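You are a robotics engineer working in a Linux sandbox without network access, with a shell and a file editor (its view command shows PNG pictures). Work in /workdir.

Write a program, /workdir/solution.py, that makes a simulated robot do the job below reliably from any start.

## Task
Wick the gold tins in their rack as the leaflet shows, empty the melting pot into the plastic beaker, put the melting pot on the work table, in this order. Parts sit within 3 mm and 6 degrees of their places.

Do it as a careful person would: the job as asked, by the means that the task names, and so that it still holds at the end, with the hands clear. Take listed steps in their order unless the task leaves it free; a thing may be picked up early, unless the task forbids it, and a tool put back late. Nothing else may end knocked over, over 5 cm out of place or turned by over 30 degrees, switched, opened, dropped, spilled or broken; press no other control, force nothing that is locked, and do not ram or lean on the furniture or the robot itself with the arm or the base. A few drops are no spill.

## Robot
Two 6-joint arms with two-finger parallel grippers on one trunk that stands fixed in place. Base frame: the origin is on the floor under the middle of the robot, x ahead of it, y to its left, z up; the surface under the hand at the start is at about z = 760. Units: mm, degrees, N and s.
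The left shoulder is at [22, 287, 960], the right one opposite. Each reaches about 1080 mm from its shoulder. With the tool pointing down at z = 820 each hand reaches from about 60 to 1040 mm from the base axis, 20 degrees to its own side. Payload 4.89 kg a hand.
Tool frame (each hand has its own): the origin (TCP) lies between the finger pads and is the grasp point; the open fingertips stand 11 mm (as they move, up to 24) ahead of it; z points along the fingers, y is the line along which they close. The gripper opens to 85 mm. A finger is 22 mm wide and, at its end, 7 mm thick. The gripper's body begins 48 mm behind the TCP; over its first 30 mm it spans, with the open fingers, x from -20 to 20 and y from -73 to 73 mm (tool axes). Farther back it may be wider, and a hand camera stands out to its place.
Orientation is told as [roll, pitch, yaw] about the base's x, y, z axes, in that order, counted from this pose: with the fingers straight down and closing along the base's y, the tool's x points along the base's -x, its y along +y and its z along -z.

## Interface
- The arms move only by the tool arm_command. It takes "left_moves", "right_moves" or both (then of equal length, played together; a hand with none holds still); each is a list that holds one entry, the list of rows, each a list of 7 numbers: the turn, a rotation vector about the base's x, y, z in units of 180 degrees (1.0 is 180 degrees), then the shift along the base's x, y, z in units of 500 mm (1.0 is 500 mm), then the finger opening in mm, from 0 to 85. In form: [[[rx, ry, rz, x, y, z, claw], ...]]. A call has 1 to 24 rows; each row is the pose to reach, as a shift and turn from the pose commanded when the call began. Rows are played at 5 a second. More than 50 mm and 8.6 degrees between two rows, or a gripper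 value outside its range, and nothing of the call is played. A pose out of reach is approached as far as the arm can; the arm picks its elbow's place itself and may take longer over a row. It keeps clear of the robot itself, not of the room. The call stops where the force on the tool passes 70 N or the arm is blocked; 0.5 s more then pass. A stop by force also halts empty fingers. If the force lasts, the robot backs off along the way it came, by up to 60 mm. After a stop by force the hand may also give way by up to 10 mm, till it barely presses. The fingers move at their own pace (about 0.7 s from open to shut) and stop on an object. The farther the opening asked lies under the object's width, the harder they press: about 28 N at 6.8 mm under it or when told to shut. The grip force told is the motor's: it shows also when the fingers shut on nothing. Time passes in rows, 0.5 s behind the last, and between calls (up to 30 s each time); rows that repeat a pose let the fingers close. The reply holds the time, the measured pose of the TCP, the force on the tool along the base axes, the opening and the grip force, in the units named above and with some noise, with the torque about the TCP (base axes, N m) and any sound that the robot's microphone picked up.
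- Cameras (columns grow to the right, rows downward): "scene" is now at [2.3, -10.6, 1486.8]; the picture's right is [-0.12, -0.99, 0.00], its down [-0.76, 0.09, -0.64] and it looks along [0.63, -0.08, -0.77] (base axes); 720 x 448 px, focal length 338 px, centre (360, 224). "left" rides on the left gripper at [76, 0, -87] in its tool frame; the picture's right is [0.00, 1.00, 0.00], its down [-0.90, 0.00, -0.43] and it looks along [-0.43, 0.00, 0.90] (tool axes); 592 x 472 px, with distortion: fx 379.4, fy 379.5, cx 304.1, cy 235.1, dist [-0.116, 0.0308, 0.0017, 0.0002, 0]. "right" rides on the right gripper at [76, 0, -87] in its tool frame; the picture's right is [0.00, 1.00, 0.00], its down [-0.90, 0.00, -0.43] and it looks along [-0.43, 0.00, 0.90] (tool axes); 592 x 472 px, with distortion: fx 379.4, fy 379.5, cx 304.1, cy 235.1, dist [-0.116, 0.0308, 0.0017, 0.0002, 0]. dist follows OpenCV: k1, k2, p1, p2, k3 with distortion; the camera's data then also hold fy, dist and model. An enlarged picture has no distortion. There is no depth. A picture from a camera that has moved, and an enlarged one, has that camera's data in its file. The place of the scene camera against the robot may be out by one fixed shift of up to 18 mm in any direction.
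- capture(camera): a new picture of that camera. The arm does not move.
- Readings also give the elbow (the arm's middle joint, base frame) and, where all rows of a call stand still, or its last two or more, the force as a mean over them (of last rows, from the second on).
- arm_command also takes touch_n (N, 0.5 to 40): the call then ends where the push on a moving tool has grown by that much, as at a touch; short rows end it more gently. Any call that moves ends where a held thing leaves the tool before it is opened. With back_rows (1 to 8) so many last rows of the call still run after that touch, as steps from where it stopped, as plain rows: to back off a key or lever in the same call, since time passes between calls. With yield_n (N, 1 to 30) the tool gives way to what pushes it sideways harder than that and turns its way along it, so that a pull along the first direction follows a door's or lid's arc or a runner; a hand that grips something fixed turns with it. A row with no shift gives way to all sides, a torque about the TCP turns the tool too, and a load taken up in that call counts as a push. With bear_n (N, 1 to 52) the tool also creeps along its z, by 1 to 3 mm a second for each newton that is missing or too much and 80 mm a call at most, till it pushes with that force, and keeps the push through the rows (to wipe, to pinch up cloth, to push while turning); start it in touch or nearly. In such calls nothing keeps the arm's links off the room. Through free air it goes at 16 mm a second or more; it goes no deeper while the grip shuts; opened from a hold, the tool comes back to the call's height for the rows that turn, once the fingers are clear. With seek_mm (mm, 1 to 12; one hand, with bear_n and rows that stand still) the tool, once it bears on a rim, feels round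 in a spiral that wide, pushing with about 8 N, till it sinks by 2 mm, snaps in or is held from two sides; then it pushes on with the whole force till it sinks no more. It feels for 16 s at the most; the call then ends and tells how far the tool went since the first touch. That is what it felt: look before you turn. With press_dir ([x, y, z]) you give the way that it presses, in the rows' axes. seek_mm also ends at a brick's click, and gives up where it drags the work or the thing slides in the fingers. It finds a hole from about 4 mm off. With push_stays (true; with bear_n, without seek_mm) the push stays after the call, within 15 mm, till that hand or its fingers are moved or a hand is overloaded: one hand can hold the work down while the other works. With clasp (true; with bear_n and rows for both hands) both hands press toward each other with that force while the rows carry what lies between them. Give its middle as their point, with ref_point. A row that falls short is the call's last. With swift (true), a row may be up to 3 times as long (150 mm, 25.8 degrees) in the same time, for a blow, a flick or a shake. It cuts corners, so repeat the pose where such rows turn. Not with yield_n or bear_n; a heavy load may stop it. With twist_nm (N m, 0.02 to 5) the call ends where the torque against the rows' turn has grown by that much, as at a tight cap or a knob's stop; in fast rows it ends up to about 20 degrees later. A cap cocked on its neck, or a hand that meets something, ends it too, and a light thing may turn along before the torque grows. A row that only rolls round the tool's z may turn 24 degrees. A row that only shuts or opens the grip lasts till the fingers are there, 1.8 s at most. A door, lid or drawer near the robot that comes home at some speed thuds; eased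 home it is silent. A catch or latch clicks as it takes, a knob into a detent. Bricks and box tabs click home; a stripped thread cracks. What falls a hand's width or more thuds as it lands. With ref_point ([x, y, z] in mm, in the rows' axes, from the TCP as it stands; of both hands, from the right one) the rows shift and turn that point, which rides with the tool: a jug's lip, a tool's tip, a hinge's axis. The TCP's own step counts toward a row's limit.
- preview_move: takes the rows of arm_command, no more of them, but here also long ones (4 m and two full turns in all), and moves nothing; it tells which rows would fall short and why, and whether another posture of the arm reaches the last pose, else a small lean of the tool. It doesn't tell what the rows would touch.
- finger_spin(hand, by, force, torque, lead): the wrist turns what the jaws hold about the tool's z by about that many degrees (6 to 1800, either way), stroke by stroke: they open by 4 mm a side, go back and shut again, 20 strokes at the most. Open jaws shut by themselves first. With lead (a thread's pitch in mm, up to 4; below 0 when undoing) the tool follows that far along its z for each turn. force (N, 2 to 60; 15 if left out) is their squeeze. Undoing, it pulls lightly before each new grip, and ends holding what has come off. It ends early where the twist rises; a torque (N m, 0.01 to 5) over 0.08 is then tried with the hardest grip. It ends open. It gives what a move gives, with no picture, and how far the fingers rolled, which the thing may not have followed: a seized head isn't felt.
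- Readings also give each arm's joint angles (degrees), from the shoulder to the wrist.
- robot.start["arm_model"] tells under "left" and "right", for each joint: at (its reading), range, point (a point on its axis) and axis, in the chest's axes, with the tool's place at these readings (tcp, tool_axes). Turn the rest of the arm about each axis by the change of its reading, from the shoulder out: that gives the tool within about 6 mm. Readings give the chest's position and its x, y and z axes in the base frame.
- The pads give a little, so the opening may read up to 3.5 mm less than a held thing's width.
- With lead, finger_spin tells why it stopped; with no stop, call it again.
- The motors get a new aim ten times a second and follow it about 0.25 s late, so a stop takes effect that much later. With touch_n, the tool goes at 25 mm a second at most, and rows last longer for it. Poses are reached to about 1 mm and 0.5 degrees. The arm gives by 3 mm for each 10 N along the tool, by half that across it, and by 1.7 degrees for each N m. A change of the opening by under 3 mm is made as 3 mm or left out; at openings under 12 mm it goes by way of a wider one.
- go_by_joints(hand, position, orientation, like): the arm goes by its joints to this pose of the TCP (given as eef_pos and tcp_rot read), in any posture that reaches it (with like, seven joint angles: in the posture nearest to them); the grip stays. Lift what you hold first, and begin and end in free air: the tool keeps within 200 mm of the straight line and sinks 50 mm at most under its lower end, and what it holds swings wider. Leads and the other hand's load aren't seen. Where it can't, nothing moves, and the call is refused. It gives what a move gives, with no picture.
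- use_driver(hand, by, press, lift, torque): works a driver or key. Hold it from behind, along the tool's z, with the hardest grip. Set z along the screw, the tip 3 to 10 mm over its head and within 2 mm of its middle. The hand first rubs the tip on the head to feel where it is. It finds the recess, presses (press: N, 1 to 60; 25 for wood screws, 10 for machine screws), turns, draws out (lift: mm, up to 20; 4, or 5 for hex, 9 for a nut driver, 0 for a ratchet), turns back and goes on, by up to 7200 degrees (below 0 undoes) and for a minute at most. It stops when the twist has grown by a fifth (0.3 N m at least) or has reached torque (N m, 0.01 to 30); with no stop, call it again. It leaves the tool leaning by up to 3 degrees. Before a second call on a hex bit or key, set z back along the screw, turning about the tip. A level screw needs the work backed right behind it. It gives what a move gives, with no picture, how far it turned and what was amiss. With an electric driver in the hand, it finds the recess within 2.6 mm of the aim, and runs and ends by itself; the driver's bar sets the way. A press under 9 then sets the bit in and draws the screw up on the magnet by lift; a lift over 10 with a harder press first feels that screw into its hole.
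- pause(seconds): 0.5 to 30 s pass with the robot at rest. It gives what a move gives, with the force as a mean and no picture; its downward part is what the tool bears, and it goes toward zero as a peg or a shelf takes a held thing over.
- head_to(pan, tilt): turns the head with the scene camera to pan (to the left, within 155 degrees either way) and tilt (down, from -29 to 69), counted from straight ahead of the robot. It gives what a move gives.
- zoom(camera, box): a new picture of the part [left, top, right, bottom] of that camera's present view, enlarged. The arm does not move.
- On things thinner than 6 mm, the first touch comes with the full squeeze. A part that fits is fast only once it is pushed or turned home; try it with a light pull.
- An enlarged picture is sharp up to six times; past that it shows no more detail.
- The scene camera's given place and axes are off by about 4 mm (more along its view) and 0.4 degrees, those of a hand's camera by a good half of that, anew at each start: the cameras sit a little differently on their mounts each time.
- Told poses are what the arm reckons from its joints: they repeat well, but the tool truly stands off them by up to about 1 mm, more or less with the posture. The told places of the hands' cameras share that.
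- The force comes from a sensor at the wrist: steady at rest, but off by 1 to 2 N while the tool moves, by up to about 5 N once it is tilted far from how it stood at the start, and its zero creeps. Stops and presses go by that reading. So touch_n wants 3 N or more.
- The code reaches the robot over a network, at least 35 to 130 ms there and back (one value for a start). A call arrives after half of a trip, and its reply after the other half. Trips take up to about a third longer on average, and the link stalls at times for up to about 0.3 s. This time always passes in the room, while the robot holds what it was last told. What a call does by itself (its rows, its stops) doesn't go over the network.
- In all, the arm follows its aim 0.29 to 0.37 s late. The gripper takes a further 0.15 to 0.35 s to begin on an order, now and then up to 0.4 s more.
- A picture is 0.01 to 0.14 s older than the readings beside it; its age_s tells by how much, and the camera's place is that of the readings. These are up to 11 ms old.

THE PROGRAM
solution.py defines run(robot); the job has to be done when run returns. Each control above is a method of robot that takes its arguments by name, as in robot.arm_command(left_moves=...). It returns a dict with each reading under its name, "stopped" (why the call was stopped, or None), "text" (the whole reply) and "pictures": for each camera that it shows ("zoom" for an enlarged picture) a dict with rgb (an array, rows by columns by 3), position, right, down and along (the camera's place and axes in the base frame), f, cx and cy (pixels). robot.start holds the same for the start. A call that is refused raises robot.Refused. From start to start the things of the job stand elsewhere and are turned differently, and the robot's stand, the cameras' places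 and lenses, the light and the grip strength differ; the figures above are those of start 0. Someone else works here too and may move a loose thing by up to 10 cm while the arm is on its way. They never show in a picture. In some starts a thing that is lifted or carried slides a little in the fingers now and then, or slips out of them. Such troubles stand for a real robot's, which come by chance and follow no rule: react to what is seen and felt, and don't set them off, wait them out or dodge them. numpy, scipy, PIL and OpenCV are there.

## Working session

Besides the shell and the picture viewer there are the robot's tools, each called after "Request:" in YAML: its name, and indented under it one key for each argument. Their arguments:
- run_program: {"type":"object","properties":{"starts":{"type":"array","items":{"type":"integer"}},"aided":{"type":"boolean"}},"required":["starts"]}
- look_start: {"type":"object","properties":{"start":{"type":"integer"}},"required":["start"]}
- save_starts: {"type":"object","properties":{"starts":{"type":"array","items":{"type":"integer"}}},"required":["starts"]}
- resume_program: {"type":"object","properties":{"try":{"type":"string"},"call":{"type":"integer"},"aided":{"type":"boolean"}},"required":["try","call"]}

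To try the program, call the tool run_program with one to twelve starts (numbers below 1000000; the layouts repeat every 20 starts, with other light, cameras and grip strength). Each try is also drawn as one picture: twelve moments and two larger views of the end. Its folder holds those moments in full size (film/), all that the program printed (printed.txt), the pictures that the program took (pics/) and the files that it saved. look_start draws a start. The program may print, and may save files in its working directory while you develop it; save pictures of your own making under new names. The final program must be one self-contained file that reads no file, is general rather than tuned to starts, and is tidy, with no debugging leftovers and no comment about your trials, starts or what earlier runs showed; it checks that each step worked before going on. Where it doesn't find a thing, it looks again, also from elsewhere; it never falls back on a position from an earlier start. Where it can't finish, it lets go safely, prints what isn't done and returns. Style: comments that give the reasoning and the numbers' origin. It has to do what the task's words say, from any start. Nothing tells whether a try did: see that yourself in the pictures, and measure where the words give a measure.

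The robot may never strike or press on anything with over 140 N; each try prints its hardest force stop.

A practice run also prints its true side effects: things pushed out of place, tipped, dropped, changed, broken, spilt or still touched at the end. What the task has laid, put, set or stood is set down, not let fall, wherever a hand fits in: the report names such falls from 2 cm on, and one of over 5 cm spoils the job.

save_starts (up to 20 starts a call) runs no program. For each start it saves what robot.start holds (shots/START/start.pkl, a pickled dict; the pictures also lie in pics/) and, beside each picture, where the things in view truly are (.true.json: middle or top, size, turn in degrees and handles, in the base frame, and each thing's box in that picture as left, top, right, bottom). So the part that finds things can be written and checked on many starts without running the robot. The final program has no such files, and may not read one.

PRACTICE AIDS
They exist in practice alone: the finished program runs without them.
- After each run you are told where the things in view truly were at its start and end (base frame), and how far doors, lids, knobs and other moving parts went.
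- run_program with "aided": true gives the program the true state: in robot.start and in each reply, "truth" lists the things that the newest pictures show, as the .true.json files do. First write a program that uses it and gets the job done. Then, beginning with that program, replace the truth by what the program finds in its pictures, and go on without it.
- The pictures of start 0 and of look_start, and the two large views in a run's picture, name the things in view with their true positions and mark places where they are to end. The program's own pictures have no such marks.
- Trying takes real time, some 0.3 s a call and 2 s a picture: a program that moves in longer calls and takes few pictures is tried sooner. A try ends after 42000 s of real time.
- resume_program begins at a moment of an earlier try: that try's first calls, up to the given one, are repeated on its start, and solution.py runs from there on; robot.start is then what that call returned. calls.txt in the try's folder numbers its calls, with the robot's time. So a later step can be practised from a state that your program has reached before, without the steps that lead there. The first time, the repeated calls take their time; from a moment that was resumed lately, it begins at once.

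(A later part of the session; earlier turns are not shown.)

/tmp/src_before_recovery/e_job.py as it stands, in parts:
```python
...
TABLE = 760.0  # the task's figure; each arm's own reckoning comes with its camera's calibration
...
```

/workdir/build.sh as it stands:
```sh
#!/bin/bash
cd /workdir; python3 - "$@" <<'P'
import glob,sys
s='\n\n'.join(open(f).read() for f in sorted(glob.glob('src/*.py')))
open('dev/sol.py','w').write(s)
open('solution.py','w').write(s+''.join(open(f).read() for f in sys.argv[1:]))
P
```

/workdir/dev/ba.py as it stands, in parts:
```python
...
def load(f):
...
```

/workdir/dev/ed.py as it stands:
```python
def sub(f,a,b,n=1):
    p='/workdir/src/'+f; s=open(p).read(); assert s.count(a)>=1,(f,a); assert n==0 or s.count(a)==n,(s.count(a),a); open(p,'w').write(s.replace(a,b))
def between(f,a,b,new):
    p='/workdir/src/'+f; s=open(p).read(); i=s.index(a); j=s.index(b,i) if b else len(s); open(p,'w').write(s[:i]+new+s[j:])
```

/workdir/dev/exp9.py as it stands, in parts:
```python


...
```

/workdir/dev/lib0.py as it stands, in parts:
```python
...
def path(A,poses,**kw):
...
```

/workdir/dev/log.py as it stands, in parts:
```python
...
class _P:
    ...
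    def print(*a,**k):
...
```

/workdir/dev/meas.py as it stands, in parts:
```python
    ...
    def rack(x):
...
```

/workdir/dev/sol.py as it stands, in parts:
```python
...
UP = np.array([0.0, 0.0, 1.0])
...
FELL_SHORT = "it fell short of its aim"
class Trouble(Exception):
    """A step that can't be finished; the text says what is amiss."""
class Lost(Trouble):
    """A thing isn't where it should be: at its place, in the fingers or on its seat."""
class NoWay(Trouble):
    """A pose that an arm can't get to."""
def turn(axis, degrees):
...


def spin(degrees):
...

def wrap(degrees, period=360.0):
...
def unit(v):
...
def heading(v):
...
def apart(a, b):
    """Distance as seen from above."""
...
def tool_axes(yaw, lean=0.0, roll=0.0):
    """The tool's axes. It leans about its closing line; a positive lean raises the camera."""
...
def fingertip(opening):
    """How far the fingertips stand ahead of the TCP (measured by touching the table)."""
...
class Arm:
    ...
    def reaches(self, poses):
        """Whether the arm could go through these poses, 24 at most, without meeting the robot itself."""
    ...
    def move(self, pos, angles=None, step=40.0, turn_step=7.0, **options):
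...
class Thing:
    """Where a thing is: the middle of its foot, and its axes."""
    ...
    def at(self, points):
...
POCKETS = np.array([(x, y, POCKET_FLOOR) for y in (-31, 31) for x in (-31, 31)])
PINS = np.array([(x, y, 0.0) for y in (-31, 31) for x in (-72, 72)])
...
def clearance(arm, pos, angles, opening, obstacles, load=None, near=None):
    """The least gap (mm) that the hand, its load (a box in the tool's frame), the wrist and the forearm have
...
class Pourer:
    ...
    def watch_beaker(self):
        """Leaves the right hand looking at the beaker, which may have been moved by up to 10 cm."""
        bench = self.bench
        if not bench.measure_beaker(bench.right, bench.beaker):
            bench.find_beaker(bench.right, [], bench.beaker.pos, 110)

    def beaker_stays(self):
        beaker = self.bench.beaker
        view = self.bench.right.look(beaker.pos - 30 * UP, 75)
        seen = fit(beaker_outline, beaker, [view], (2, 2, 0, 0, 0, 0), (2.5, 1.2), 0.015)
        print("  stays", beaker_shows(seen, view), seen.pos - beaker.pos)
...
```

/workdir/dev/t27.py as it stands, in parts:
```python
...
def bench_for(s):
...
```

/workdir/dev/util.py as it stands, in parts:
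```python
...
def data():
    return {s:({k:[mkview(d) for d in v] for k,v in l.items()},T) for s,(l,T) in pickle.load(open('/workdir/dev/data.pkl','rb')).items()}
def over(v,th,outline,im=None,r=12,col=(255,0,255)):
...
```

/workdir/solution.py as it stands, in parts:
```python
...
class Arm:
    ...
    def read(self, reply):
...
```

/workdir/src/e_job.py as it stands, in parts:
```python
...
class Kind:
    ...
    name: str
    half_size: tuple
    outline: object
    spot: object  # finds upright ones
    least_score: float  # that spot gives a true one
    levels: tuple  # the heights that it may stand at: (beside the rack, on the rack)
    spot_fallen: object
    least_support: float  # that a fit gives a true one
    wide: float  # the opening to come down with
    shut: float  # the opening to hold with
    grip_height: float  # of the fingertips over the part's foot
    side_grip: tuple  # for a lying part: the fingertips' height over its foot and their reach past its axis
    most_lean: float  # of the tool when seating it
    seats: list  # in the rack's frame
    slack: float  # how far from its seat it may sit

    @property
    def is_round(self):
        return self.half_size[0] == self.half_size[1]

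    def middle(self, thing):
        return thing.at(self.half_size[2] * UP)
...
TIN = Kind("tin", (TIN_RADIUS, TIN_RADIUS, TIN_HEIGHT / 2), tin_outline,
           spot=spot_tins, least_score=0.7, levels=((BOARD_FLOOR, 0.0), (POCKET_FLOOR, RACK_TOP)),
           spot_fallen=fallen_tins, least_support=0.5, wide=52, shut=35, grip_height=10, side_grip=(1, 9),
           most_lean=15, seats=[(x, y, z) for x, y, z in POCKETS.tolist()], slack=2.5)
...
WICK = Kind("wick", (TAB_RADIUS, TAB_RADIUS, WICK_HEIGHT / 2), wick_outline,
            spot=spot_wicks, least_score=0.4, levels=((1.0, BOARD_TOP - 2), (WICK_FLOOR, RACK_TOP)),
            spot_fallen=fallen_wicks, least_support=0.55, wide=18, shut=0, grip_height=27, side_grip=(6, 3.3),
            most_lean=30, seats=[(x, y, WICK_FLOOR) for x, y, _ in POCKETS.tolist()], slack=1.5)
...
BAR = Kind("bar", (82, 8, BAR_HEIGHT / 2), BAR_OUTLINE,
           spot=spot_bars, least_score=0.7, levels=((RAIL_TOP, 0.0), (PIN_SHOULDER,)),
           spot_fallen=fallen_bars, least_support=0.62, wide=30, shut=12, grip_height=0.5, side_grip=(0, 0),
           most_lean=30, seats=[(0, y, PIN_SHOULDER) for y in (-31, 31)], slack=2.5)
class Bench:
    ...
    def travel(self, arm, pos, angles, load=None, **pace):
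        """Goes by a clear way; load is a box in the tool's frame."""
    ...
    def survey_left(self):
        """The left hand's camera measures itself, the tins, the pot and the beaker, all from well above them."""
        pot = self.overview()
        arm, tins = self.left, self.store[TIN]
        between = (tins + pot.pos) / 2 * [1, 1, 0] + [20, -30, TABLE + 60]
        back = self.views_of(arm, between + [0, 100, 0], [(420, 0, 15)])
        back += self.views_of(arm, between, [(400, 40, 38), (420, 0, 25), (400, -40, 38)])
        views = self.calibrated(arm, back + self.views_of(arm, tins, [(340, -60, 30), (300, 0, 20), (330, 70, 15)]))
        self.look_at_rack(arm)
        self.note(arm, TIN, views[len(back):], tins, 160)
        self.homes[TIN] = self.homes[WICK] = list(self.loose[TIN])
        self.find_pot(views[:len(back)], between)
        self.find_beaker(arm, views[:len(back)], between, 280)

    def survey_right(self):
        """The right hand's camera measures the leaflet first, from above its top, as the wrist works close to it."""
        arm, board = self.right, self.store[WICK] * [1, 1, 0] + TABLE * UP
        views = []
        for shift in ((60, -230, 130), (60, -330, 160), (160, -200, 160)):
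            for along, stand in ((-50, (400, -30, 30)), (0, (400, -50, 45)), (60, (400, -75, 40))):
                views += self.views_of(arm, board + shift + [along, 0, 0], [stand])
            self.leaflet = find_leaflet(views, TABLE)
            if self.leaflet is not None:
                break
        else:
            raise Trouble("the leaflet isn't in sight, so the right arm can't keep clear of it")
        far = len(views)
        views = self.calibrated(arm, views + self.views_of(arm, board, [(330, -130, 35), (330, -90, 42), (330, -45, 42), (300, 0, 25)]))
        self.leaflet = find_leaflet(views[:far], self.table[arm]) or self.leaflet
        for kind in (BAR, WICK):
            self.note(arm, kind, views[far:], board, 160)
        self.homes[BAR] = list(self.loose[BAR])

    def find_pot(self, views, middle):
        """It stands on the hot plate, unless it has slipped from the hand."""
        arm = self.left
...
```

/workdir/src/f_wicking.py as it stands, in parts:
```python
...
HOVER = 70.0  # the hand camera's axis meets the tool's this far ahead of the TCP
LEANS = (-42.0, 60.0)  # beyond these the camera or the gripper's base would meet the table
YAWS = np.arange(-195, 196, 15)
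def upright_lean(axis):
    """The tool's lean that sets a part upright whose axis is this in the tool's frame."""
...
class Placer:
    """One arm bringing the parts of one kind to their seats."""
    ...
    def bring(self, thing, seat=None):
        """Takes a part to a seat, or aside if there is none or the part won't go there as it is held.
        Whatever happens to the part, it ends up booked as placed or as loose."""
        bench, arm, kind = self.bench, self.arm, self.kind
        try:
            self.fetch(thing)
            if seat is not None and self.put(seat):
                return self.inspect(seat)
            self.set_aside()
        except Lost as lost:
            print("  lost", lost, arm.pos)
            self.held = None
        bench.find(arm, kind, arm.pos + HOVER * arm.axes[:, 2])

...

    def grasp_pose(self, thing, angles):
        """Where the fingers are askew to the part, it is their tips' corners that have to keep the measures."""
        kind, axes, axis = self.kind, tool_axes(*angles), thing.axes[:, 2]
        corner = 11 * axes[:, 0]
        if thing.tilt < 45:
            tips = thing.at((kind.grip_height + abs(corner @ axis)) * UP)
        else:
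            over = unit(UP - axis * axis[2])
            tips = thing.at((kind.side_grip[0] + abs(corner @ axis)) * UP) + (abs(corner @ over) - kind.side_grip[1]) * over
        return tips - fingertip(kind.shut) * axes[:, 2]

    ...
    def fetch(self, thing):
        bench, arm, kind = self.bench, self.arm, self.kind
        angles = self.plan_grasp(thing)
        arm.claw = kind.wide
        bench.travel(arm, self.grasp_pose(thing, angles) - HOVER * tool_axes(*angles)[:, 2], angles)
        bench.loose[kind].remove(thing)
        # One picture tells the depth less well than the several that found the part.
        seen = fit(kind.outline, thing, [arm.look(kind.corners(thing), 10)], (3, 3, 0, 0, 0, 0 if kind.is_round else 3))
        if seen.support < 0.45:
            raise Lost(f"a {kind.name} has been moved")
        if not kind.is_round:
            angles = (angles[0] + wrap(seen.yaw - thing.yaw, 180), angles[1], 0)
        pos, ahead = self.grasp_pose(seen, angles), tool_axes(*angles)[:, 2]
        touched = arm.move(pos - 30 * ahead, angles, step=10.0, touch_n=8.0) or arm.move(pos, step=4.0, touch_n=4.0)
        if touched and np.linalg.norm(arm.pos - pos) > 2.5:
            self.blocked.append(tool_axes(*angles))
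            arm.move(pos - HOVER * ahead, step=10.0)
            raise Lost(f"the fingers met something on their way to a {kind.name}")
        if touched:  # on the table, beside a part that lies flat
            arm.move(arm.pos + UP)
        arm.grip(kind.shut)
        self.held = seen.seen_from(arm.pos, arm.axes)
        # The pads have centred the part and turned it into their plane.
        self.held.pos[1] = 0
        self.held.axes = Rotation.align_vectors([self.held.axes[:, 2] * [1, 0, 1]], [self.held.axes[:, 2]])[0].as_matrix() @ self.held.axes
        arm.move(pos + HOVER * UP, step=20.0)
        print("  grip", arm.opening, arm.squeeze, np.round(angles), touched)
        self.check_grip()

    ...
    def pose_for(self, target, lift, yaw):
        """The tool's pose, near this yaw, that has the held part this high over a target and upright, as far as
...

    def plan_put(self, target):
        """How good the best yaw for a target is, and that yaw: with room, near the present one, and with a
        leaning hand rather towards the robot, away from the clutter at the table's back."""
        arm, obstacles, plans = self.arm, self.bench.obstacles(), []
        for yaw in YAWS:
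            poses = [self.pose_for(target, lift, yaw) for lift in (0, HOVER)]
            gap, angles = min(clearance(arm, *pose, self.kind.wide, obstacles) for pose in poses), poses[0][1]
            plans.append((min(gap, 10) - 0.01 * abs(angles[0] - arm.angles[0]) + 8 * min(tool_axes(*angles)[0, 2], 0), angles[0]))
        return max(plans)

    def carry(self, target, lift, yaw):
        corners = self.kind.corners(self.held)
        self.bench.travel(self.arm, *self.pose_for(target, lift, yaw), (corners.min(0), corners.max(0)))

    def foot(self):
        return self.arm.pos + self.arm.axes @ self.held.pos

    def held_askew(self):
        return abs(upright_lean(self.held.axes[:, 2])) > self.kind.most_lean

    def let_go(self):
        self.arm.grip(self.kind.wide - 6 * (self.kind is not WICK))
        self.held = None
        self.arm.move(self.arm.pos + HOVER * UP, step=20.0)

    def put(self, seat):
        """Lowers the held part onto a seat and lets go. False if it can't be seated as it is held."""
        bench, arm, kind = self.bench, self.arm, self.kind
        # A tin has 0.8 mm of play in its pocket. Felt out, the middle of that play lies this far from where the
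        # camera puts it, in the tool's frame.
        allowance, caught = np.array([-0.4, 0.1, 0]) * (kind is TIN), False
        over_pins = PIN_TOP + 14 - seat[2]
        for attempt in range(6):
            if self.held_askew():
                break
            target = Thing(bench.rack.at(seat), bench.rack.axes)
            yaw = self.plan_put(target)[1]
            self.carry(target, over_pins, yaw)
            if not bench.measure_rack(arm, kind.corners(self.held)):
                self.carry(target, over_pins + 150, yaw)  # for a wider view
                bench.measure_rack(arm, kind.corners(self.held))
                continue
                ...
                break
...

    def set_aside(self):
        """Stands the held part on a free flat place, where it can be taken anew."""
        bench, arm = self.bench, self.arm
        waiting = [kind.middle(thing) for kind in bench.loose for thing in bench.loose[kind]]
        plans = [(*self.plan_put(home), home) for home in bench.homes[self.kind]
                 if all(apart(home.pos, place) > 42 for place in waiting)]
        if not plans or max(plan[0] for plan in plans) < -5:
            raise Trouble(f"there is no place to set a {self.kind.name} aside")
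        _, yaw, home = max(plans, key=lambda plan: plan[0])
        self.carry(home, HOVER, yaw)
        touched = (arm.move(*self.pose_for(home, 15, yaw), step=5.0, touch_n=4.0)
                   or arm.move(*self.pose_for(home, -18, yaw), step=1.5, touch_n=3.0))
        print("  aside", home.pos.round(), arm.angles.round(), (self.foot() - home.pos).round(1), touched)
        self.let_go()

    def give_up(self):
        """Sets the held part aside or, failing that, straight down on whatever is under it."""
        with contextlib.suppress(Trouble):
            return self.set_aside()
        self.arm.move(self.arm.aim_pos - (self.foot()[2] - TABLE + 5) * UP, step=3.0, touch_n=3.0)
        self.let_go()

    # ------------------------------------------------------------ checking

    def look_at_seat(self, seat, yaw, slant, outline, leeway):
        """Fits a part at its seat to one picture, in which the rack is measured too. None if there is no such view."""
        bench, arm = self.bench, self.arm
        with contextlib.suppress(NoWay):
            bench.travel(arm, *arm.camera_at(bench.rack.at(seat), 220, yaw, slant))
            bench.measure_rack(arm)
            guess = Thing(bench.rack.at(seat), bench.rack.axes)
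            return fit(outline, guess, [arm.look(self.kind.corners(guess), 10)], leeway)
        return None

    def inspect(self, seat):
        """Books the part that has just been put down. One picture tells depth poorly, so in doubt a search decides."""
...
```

```bash
cd /workdir; cp -r src /tmp/src_before_grasps; cat > /tmp/e1.py <<'EOF'
import sys; sys.path.insert(0,'/workdir/dev')
from ed import *
sub('e_job.py','''    wide: float  # the opening to come down with
    shut: float  # the opening to hold with
    grip_height: float  # of the fingertips over the part's foot
    side_grip: tuple  # for a lying part: the fingertips' height over its foot and their reach past its axis
''','''    wide: float  # the opening to come down with
    narrow: float  # the same where there is little room
    shut: float  # the opening to hold with
    grip_height: float  # of the fingertips over the part's foot
    side_grips: list  # for a lying part: the fingertips' height over its foot and their reach past its axis
''')
sub('e_job.py','wide=52, shut=35, grip_height=10, side_grip=(1, 9),','wide=52, narrow=45, shut=35, grip_height=10, side_grips=[(1, 9)],')
sub('e_job.py','wide=18, shut=0, grip_height=27, side_grip=(6, 3.3),','wide=18, narrow=10, shut=0, grip_height=27,\n            side_grips=[(height, 3.3) for height in (6, 13, 20, 27)],')
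sub('e_job.py','wide=30, shut=12, grip_height=0.5, side_grip=(0, 0),','wide=30, narrow=22, shut=12, grip_height=0.5, side_grips=[],')
sub('e_job.py','''        self.homes[BAR] = list(self.loose[BAR])
''','''        self.homes[BAR] = list(self.loose[BAR])
        # Not the places on the wicks' board, which are recessed.
        self.homes[WICK] = self.homes[TIN] + [wick for wick in self.loose[WICK] if wick.pos[2] < self.table[arm] + 2]
''')
sub('e_job.py','self.homes[TIN] = self.homes[WICK] = list(self.loose[TIN])','self.homes[TIN] = list(self.loose[TIN])')
between('f_wicking.py','    def grasp_pose(self','        bench.loose[kind].remove(thing)\n        # One picture','''    def grasp_pose(self, thing, angles, side_grip):
        """The TCP's place for a grip from a part's top, or else from its side. Where the fingers are askew to the
        part, it is their tips' corners that have to keep the measures."""
        kind, axes, axis = self.kind, tool_axes(*angles), thing.axes[:, 2]
        corner = 11 * axes[:, 0]
        if side_grip is None:
            tips = thing.at((kind.grip_height + abs(corner @ axis)) * UP)
        else:
            over = unit(UP - axis * axis[2])
            tips = thing.at((side_grip[0] + abs(corner @ axis)) * UP) + (abs(corner @ over) - side_grip[1]) * over
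        return tips - fingertip(kind.shut) * axes[:, 2]

    def grasps(self, thing):
        """The ways to take a part, as (cost, angles, side grip, opening). The best have the fingers in line with
        the part, so that it can be seated as it is held."""
        arm, kind, axis = self.arm, self.kind, thing.axes[:, 2]
        yaws = YAWS + wrap(heading(axis), 15) * (thing.tilt > 4) if kind.is_round else thing.yaw + np.arange(-360, 361, 180)
        for yaw, lean in itertools.product(yaws, range(-36, 55, 6)):
            axes = tool_axes(yaw, lean)
            later_lean, sideways = upright_lean(axis @ axes), abs(np.degrees(np.arcsin(axis @ axes[:, 1])))
            cost = 0.15 * abs(later_lean) + 0.05 * abs(lean) + 0.2 * sideways + 0.01 * abs(yaw - arm.angles[0])
            cost += abs(later_lean - np.clip(later_lean, *LEANS)) + 4 * (abs(later_lean) > kind.most_lean)
            cost += 8 * sum(np.abs(axes - failed).max() < 0.3 for failed in self.blocked)
            grips = [None] * (thing.tilt < 70 and abs(later_lean) < 45) + kind.side_grips * (thing.tilt > 45)
            if sideways < (22 if thing.tilt < 45 else 10):  # the pads can turn a part that much
                for number, grip in enumerate(grips):
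                    yield cost + 0.3 * number, (yaw, lean, 0), grip, kind.wide
                    yield cost + 0.3 * number + 4, (yaw, lean, 0), grip, kind.narrow

    def plan_grasp(self, thing):
        obstacles, best, best_grasp = self.bench.obstacles(thing), -np.inf, None
        for cost, angles, grip, opening in sorted(self.grasps(thing), key=lambda grasp: grasp[0]):
            if 10 - cost > best:
                pos = self.grasp_pose(thing, angles, grip)
                gap = min(clearance(self.arm, pos + shift, angles, opening, obstacles)
                          for shift in (0, -HOVER * tool_axes(*angles)[:, 2], HOVER * UP))
                # 10 mm of room is enough. The obstacles are taken a little large and the fingers feel their
                # way, so as a last resort a slight overlap is tried.
                worth = np.interp(gap, [-2.5, 0.5, 3, 10], [-25, 0, 6, 10]) - cost
                if gap > -2.5 and worth > best:
                    best, best_grasp = worth, (angles, grip, opening)
        if best_grasp is None:
            raise Trouble(f"there is no room to grip a {self.kind.name}")
        return best_grasp

    def fetch(self, thing):
        bench, arm, kind = self.bench, self.arm, self.kind
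        angles, grip, arm.claw = self.plan_grasp(thing)
        try:
            bench.travel(arm, self.grasp_pose(thing, angles, grip) - HOVER * tool_axes(*angles)[:, 2], angles)
        except NoWay as trouble:
            self.blocked.append(tool_axes(*angles))
            raise Lost(f"a {kind.name} can't be reached that way") from trouble
''')
sub('f_wicking.py','self.grasp_pose(seen, angles), tool','self.grasp_pose(seen, angles, grip), tool')
sub('f_wicking.py','print("  grip", arm.opening, arm.squeeze, np.round(angles), touched)','print("  grip", arm.opening, arm.squeeze, np.round(angles), grip, bool(touched))')
between('f_wicking.py','    def plan_put(self','    def carry(self','''    def plan_put(self, target):
        """The yaws to put the held part on a target with, each as (worth, yaw): best with room, near the present
        one, and with a leaning hand rather towards the robot, away from the clutter at the table's back."""
        arm, obstacles, plans = self.arm, self.bench.obstacles(), []
        for yaw in YAWS:
            poses = [self.pose_for(target, lift, yaw) for lift in (0, HOVER)]
            gap, angles = min(clearance(arm, *pose, self.kind.wide, obstacles) for pose in poses), poses[0][1]
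            plans.append((min(gap, 10) - 0.01 * abs(angles[0] - arm.angles[0]) + 8 * min(tool_axes(*angles)[0, 2], 0), angles[0]))
        return plans

''')
sub('f_wicking.py','yaw = self.plan_put(target)[1]','yaw = max(self.plan_put(target))[1]')
between('f_wicking.py','    def set_aside(self','    # ------------------------------------------------------------ checking','''    def set_aside(self):
        """Stands the held part on a free flat place, where it can be taken anew."""
        bench, arm = self.bench, self.arm
        waiting = [kind.middle(thing) for kind in bench.loose for thing in bench.loose[kind]]
        plans = [(worth, yaw, home) for home in bench.homes[self.kind] if all(apart(home.pos, place) > 42 for place in waiting)
                 for worth, yaw in self.plan_put(home) if worth > -5]
        for _, yaw, home in sorted(plans, key=lambda plan: -plan[0]):
            over, down = (self.pose_for(home, lift, yaw) for lift in (HOVER, -18))
            way = [(arm.aim_pos + t * (over[0] - arm.aim_pos), arm.angles + t * (over[1] - arm.angles)) for t in np.linspace(0, 1, 23)]
            if arm.reaches(way + [down]):
                with contextlib.suppress(NoWay):
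                    self.carry(home, HOVER, yaw)
                    print("  aside", home.pos.round(), arm.angles.round())
                    return self.set_down(home.pos[2])
        raise Trouble(f"there is no place to set a {self.kind.name} aside")

    def set_down(self, level):
        """Goes straight down until the held part touches, at about this level or before, and lets go."""
        arm = self.arm
        resting = arm.aim_pos - (self.foot()[2] - level) * UP
        stopped = arm.move(resting + 15 * UP, step=5.0, touch_n=4.0) or arm.move(resting - 18 * UP, step=1.5, touch_n=3.0)
        if stopped == FELL_SHORT:
            raise NoWay(f"the {arm.name} hand can't get down with a {self.kind.name}")
        self.let_go()

    def give_up(self):
        """Sets the held part aside or, failing that, with an upright hand on whatever is under it."""
        with contextlib.suppress(Trouble):
            return self.set_aside()
        with contextlib.suppress(NoWay):
            self.bench.travel(self.arm, np.r_[self.arm.aim_pos[:2], TABLE + 130], (self.arm.angles[0], 0, 0))
        self.set_down(TABLE)

''')
EOF
python3 /tmp/e1.py; ./build.sh dev/log.py; cat dev/util.py | head -40; python3 tab.py 2 | head -40
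```

```text
import pickle,glob,numpy as np,cv2,sol
from sol import *
from mont import mont
np.set_printoptions(precision=2,suppress=True,linewidth=170)
def mkview(d):
    v=View.__new__(View); v.__dict__.update(d); v.cache={}; return v
def loadlog(f):
    log,T=pickle.load(open(f,'rb'))
    return {k:[mkview(d) for d in v] for k,v in log.items()},T
def tr(T,n): return [t for k,t in T.items() if k[0]==n]
def show(ims,cols,scale=1,labels=None): mont(ims,cols,'/workdir/pics/m.png',scale,labels)
def dots(v,P,im=None,col=(255,0,255),r=12):
    im=v.rgb.copy() if im is None else im
    for u in v.project(np.reshape(P,(-1,3))): cv2.circle(im,tuple(np.clip(u*16,-1e5,1e5).round().astype(int).tolist()),r,col,-1,cv2.LINE_AA,4)
    return im
def data():
    return {s:({k:[mkview(d) for d in v] for k,v in l.items()},T) for s,(l,T) in pickle.load(open('/workdir/dev/data.pkl','rb')).items()}
def over(v,th,outline,im=None,r=12,col=(255,0,255)):
    rows=outline((v.eye-th.pos)@th.axes) if callable(outline) else outline
    return dots(v,th.at(rows[:,:3]),im,col,r)
def crop(v,im,P,m,size=300):
    u=v.project(P); h=m*pixels_per_mm(v,P); M=np.array([[size/2/h,0,size/2-u[0]*size/2/h],[0,size/2/h,size/2-u[1]*size/2/h]])
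    return cv2.warpAffine(im,M,(size,size),flags=cv2.INTER_CUBIC)
def resid(v,th,outline,reach=1.0,faint=.03):
    rows=outline((v.eye-th.pos)@th.axes) if callable(outline) else outline
    P=th.at(rows[:,:3]); e,a,vis,f=edges_near(v,P,rows[:,3:6]@th.axes.T,rows[:,6],reach,faint)
    r=((e-v.project(P))*a).sum(1)/pixels_per_mm(v,th.pos); r[~f]=np.nan; return rows,r
def fits(run):
    out=[]
    for who,name,vs,g,r in pickle.load(open(glob.glob(f'/workdir/runs/{run}/fits.pkl')[0],'rb')):
        G,R=Thing.__new__(Thing),Thing.__new__(Thing); G.__dict__=g; R.__dict__=r
        out.append((who,getattr(sol,name,None),[mkview(v) for v in vs],G,R))
    return out
def showfits(run,idx,cols=3,scale=1,r=14,mask=False,gain=1):
    F=fits(run); ims=[]
    for i in idx:
        who,o,vs,g,t=F[i]
        for v in vs[:2]:
            im=np.clip(v.rgb*float(gain),0,255).astype(np.uint8)
            if mask: im[cv2.Canny((open_view(v)*255).astype(np.uint8),50,100)>0]=(0,255,0)
===== 2 [546.2, 126.3, 1158.0] [473.0, -392.1, 1183.4] [-1.0, 48.4] 269.3 379.4
   gold tealight tin (400.0, 41.0, 773.0) [38.0, 38.0, 19.0] -93.0 
   gold tealight tin (403.0, 113.0, 773.0) [38.0, 38.0, 19.0] -93.0 
   gold tealight tin (482.0, 117.0, 773.0) [38.0, 38.0, 19.0] -7.0 
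   gold tealight tin (484.0, 30.0, 773.0) [38.0, 38.0, 19.0] -35.0 
   melting pot (793.0, 225.0, 864.0) [124.0, 289.0, 65.0] -103.0 [[710.0, 244.0, 891.0]]
   plastic beaker (602.0, 47.0, 805.0) [73.0, 71.0, 91.0] -24.0 
   tabbed wick (360.0, -401.0, 780.0) [15.0, 15.0, 40.0] -155.0 
   tabbed wick (361.0, -346.0, 780.0) [15.0, 15.0, 40.0] 150.0 
   tabbed wick (541.0, -419.0, 780.0) [15.0, 15.0, 40.0] -138.0 
   tabbed wick (541.0, -310.0, 780.0) [15.0, 15.0, 40.0] 57.0 
   tin board (437.0, 75.0, 764.0) [160.0, 160.0, 8.0] -93.0 
   wick bar (455.0, -335.0, 779.0) [164.0, 16.0, 8.0] -90.0 
   wick bar (505.0, -335.0, 779.0) [164.0, 16.0, 8.0] -90.0 
   wick board (450.0, -335.0, 767.0) [180.0, 160.0, 15.0] -90.0 
   wicking rack (457.0, -124.0, 790.0) [172.0, 116.0, 61.0] -77.0 
   work table (765.0, -423.0, 760.0) [1225.0, 870.0] -90.0 
```

```bash
cd /workdir; cat > /tmp/e2.py <<'EOF'
import sys; sys.path.insert(0,'/workdir/dev')
from ed import *
between('f_wicking.py','    def plan_put(self','    def foot(self','''    def carry(self, target, lift, yaw):
        corners = self.kind.corners(self.held)
        self.bench.travel(self.arm, *self.pose_for(target, lift, yaw), (corners.min(0), corners.max(0)))

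    def carry_over(self, targets, lift):
        """Takes the held part over the best of these targets, and returns that with the yaw. Best is to have room,
        to turn little, and to keep a leaning hand towards the robot, away from the clutter at the table's back."""
        arm, obstacles, plans = self.arm, self.bench.obstacles(), []
        for target, yaw in itertools.product(targets, YAWS):
            poses = [self.pose_for(target, height, yaw) for height in (lift, 0)]
            gap, angles = min(clearance(arm, *pose, self.kind.wide, obstacles) for pose in poses), poses[0][1]
            worth = min(gap, 10) - 0.01 * abs(angles[0] - arm.angles[0]) + 8 * min(tool_axes(*angles)[0, 2], 0)
            if gap > -4:
                plans.append((worth, target, poses))
        for _, target, ((pos, angles), down) in sorted(plans, key=lambda plan: -plan[0]):
            way = [(arm.aim_pos + t * (pos - arm.aim_pos), arm.angles + t * (angles - arm.angles)) for t in np.linspace(0, 1, 23)]
            if arm.reaches(way + [down]):
                with contextlib.suppress(NoWay):
                    self.carry(target, lift, angles[0])
                    return target, angles[0]
        raise NoWay(f"there is no way to put a {self.kind.name} down")

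''')
sub('f_wicking.py','''            target = Thing(bench.rack.at(seat), bench.rack.axes)
            yaw = max(self.plan_put(target))[1]
            self.carry(target, over_pins, yaw)
''','''            target, yaw = self.carry_over([Thing(bench.rack.at(seat), bench.rack.axes)], over_pins)
''')
between('f_wicking.py','        bench, arm = self.bench, self.arm\n        waiting','    def set_down(self','''        bench = self.bench
        waiting = [kind.middle(thing) for kind in bench.loose for thing in bench.loose[kind]]
        free = [home for home in bench.homes[self.kind] if all(apart(home.pos, place) > 42 for place in waiting)]
        home, _ = self.carry_over(free, HOVER)
        print("  aside", home.pos.round(), self.arm.angles.round())
        self.set_down(home.pos[2])

''')
sub('f_wicking.py','''            if seat is not None and self.put(seat):
                return self.inspect(seat)
''','''            with contextlib.suppress(NoWay):
                if seat is not None and self.put(seat):
                    return self.inspect(seat)
''')
EOF
python3 /tmp/e2.py; ./build.sh dev/log.py; cat > dev/t56.py <<'EOF'
from t27 import *
import time,sys
from multiprocessing import Pool
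def trial(i):
    rng=np.random.default_rng(i); s=i%20; b=bench_for(s)
    import json
    T=json.load(open(glob.glob(f'/workdir/shots/{s}/pics/*scene*.true.json')[0]))
    T=T if isinstance(T,list) else T['things']
    r=[t for t in T if t['name']=='wicking rack'][0]
    b.rack=Thing(np.r_[r['middle'][:2],760.],spin(r['turn']))
    for seat in TIN.seats: b.placed[TIN][seat]=Thing(seat)
    k=rng.integers(0,4); seats=sorted(WICK.seats,key=lambda q:-b.rack.at(q)[1])
    for seat in seats[:k]: b.placed[WICK][seat]=Thing(seat)
    mode=i//20%3; h=rng.uniform(0,360); d=spin(h)[:,0]
    if mode==0: # leaning in a tin
        tilt=rng.uniform(50,75); seat=seats[rng.integers(k,4)]; foot=b.rack.at(seat)-d*np.interp(tilt,[50,75],[0,12])+7*np.sin(np.radians(tilt))*UP
    elif mode==1: # lying on the rack, clear of the tins
        tilt=100
        while True:
            h=rng.uniform(0,360); d=spin(h)[:,0]
            foot=b.rack.at([rng.uniform(-80,80),rng.uniform(-52,52),27.3]); P=foot+np.outer(np.linspace(0,40,9),d)
            L=(P-b.rack.pos)@b.rack.axes
            if min(apart(L,q).min() for q in POCKETS)>21 and min(apart(L,q).min() for q in PINS)>8 and min(apart(L[0],q) for q in POCKETS)>25 and (abs(L[-1,:2])<(86,58)).all(): break
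    else: # on the table near the rack
        tilt=100
        while True:
            foot=b.rack.at([rng.uniform(-120,120),rng.uniform(-90,90),7.3]); L=(foot+np.outer(np.linspace(0,40,9),d)-b.rack.pos)@b.rack.axes
            if not (abs(L[:,:2])<(88,60)).all(1).any() and not (abs(L[0,:2])<(92,64)).all(): break
    w=Thing(foot,spin(h)@turn([0,1,0],tilt)); b.loose[WICK]=[w]; p=Placer(b,b.right,WICK); t=time.time()
    try:
        a,g,o=p.plan_grasp(w); gap=clearance(b.right,p.grasp_pose(w,a,g),a,o,b.obstacles(w))
        return mode,round(tilt),np.round(a[:2]).tolist(),g,o,round(gap,1),round(upright_lean(w.axes[:,2]@tool_axes(*a))),round(time.time()-t,1)
    except Trouble as e: return mode,round(tilt),'NONE',((foot-b.rack.pos)@b.rack.axes).round(),round(wrap(h-b.rack.yaw)),round(time.time()-t,1)
if __name__=='__main__':
    for r in Pool(2).map(trial,range(60)): print(r)
EOF
cd dev; head -c 600 ../shots/2/pics/*scene*.true.json; echo; time OMP_NUM_THREADS=1 python3 t56.py
```

```text
{"time_s": 0.0, "things": [{"name": "wicking rack", "centre": [457.0, -124.0, 790.0], "size": [172.0, 116.0, 61.0], "yaw": -77.0, "tilt": 0, "foot_top_z": [760.0, 821.0], "box": [365, 244, 431, 290]}, {"name": "gold tealight tin", "centre": [482.0, 117.0, 773.0], "size": [38.0, 38.0, 19.0], "yaw": -7.0, "tilt": 0, "foot_top_z": [764.0, 783.0], "box": [313, 253, 326, 267]}, {"name": "gold tealight tin", "centre": [484.0, 30.0, 773.0], "size": [38.0, 38.0, 19.0], "yaw": -35.0, "tilt": 0, "foot_top_z": [764.0, 783.0], "box": [341, 253, 353, 266]}, {"name": "gold tealight tin", "centre": [403.0, 1multiprocessing.pool.RemoteTraceback: 
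"""
Traceback (most recent call last):
  File "/workdir/dev/t56.py", line 10, in trial
    b.rack=Thing(np.r_[r['middle'][:2],760.],spin(r['turn']))
                       ~^^^^^^^^^^
KeyError: 'middle'
"""

The above exception was the direct cause of the following exception:

Traceback (most recent call last):
  File "/workdir/dev/t56.py", line 35, in <module>
    for r in Pool(2).map(trial,range(60)): print(r)
             ~~~~~~~~~~~^^^^^^^^^^^^^^^^^
KeyError: 'middle'

real	0m0.723s
user	0m0.464s
sys	0m0.136s
```

```bash
cd /workdir/dev; sed -i "s/r\['middle'\]/r['centre']/; s/r\['turn'\]/r['yaw']/" t56.py; time OMP_NUM_THREADS=1 python3 t56.py
```

```text
multiprocessing.pool.RemoteTraceback: 
"""
Traceback (most recent call last):
  File "/workdir/dev/t56.py", line 31, in trial
    a,g,o=p.plan_grasp(w); gap=clearance(b.right,p.grasp_pose(w,a,g),a,o,b.obstacles(w))
          ~~~~~~~~~~~~^^^
  File "/workdir/dev/sol.py", line 1513, in plan_grasp
    for cost, angles, grip, opening in sorted(self.grasps(thing), key=lambda grasp: grasp[0]):
                                       ~~~~~~^^^^^^^^^^^^^^^^^^^^^^^^^^^^^^^^^^^^^^^^^^^^^^^^
  File "/workdir/dev/sol.py", line 1505, in grasps
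    grips = [None] * (thing.tilt < 70 and abs(later_lean) < 45) + kind.side_grips * (thing.tilt > 45)
            ~~~~~~~^~~~~~~~~~~~~~~~~~~~~~~~~~~~~~~~~~~~~~~~~~~~
TypeError: can't multiply sequence by non-int of type 'numpy.bool'
"""

The above exception was the direct cause of the following exception:

Traceback (most recent call last):
  File "/workdir/dev/t56.py", line 35, in <module>
    for r in Pool(2).map(trial,range(60)): print(r)
             ~~~~~~~~~~~^^^^^^^^^^^^^^^^^
TypeError: can't multiply sequence by non-int of type 'numpy.bool'

real	0m7.203s
user	0m13.094s
sys	0m0.152s
```

```bash
cd /workdir; python3 - <<'EOF'
import sys; sys.path.insert(0,'/workdir/dev')
from ed import *
sub('f_wicking.py','''            grips = [None] * (thing.tilt < 70 and abs(later_lean) < 45) + kind.side_grips * (thing.tilt > 45)
''','''            grips = [None] if thing.tilt < 70 and abs(later_lean) < 45 else []
            grips += kind.side_grips if thing.tilt > 45 else []
''')
EOF
./build.sh dev/log.py; cd dev; time OMP_NUM_THREADS=1 python3 t56.py
```

```text
(0, 51, [-83.0, -36.0], (27, 3.3), 18, 10.2, 15, 0.3)
(0, 54, [-18.0, 36.0], (27, 3.3), 18, 10.0, -18, 0.3)
(0, 70, [107.0, 42.0], (27, 3.3), 18, 3.6, -28, 0.2)
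(0, 70, [85.0, 42.0], (27, 3.3), 18, 2.6, -28, 0.3)
(0, 74, [184.0, 54.0], (13, 3.3), 18, 0.0, -20, 0.9)
(0, 63, [-69.0, 36.0], (27, 3.3), 18, 8.3, -27, 0.2)
(0, 59, [-56.0, -30.0], (27, 3.3), 18, 10.3, 29, 0.3)
(0, 69, [-37.0, 42.0], (27, 3.3), 18, 2.4, -27, 0.3)
(0, 58, [-5.0, 36.0], (27, 3.3), 18, 9.4, -22, 0.2)
(0, 65, [-77.0, -36.0], (27, 3.3), 18, 7.7, 29, 0.2)
(0, 71, [75.0, 30.0], (27, 3.3), 18, 6.0, -41, 0.4)
(0, 65, [-0.0, -6.0], (20, 3.3), 18, 3.3, 59, 1.2)
(0, 55, [161.0, -6.0], (13, 3.3), 18, 3.1, 49, 1.2)
(0, 70, [-52.0, 42.0], (27, 3.3), 18, 2.3, -28, 0.3)
(0, 68, [130.0, 42.0], (27, 3.3), 18, 6.1, -26, 0.2)
(0, 59, [114.0, -6.0], (20, 3.3), 18, 4.4, 53, 0.9)
(0, 52, [-25.0, -36.0], (27, 3.3), 18, 10.1, 16, 0.2)
(0, 64, [58.0, 24.0], (27, 3.3), 18, 9.0, -40, 1.2)
(0, 57, [78.0, -6.0], (20, 3.3), 18, 5.3, 51, 0.9)
(0, 57, [-27.0, 42.0], None, 18, 6.2, -15, 0.2)
(1, 100, [44.0, 54.0], (6, 3.3), 18, 0.0, -46, 0.3)
(1, 100, [94.0, -36.0], (6, 3.3), 18, 0.0, 64, 0.3)
(1, 100, [19.0, 54.0], (20, 3.3), 18, 0.0, -46, 0.3)
(1, 100, [-71.0, -30.0], (6, 3.3), 10, -0.1, 70, 0.5)
(1, 100, [27.0, -36.0], (6, 3.3), 10, 0.0, 64, 0.4)
(1, 100, [35.0, 48.0], (6, 3.3), 10, -0.9, -52, 0.5)
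(1, 100, [20.0, -36.0], (27, 3.3), 18, 0.0, 64, 0.5)
(1, 100, [97.0, 54.0], (13, 3.3), 18, 0.0, -46, 0.3)
(1, 100, [-84.0, 54.0], (6, 3.3), 10, 0.0, -46, 0.4)
(1, 100, [-83.0, -12.0], (6, 3.3), 10, 0.0, 88, 0.9)
(1, 100, [88.0, -36.0], (20, 3.3), 10, 1.5, 64, 0.3)
(1, 100, [-118.0, 54.0], (27, 3.3), 18, 1.0, -46, 0.2)
(1, 100, [78.0, -24.0], (20, 3.3), 18, 0.6, 76, 0.5)
(1, 100, [18.0, 6.0], (6, 3.3), 18, 5.0, -94, 1.1)
(1, 100, [-93.0, -36.0], (6, 3.3), 10, 4.9, 64, 0.2)
(1, 100, [59.0, 54.0], (6, 3.3), 10, 3.2, -46, 0.2)
(1, 100, [31.0, 42.0], (6, 3.3), 18, 0.0, -58, 0.5)
(1, 100, [-114.0, -18.0], (20, 3.3), 18, 3.2, 82, 1.2)
(1, 100, [-85.0, 54.0], (6, 3.3), 18, 0.0, -46, 0.3)
(1, 100, [68.0, -18.0], (6, 3.3), 10, 0.0, 82, 0.8)
(2, 100, [70.0, -12.0], (6, 3.3), 18, 0.0, 88, 0.9)
(2, 100, [96.0, -36.0], (6, 3.3), 18, 0.0, 64, 0.4)
(2, 100, [-22.0, -36.0], (27, 3.3), 18, 10.3, 64, 0.1)
(2, 100, [196.0, -36.0], (6, 3.3), 18, 21.4, 64, 0.2)
(2, 100, [-87.0, -36.0], (6, 3.3), 18, 22.2, 64, 0.1)
(2, 100, [190.0, 54.0], (27, 3.3), 18, 11.9, -46, 0.1)
(2, 100, [28.0, 54.0], (13, 3.3), 18, 2.3, -46, 0.1)
(2, 100, [91.0, -30.0], (6, 3.3), 18, 0.0, 70, 0.5)
(2, 100, [34.0, -36.0], (6, 3.3), 18, 19.6, 64, 0.1)
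(2, 100, [-146.0, 54.0], (6, 3.3), 18, 19.4, -46, 0.0)
(2, 100, [-60.0, 54.0], (6, 3.3), 18, 19.4, -46, 0.0)
(2, 100, [111.0, 54.0], (27, 3.3), 18, 13.7, -46, 0.1)
(2, 100, [27.0, -30.0], (6, 3.3), 18, 0.0, 70, 0.4)
(2, 100, [79.0, -36.0], (6, 3.3), 18, 0.0, 64, 0.4)
(2, 100, [187.0, 54.0], (20, 3.3), 10, 0.0, -46, 0.6)
(2, 100, [-47.0, 54.0], (6, 3.3), 18, 13.6, -46, 0.0)
(2, 100, [186.0, -36.0], (6, 3.3), 18, 18.1, 64, 0.1)
(2, 100, [169.0, 54.0], (6, 3.3), 18, 19.4, -46, 0.0)
(2, 100, [-43.0, 54.0], (27, 3.3), 18, 4.3, -46, 0.1)
(2, 100, [-63.0, 54.0], (6, 3.3), 18, 19.4, -46, 0.0)
real	0m12.879s
user	0m24.574s
sys	0m0.169s
```

```bash
cd /workdir; ./build.sh dev/exp9.py dev/log.py; python3 -c "import ast;ast.parse(open('solution.py').read())"
```

```text
(no output)
```

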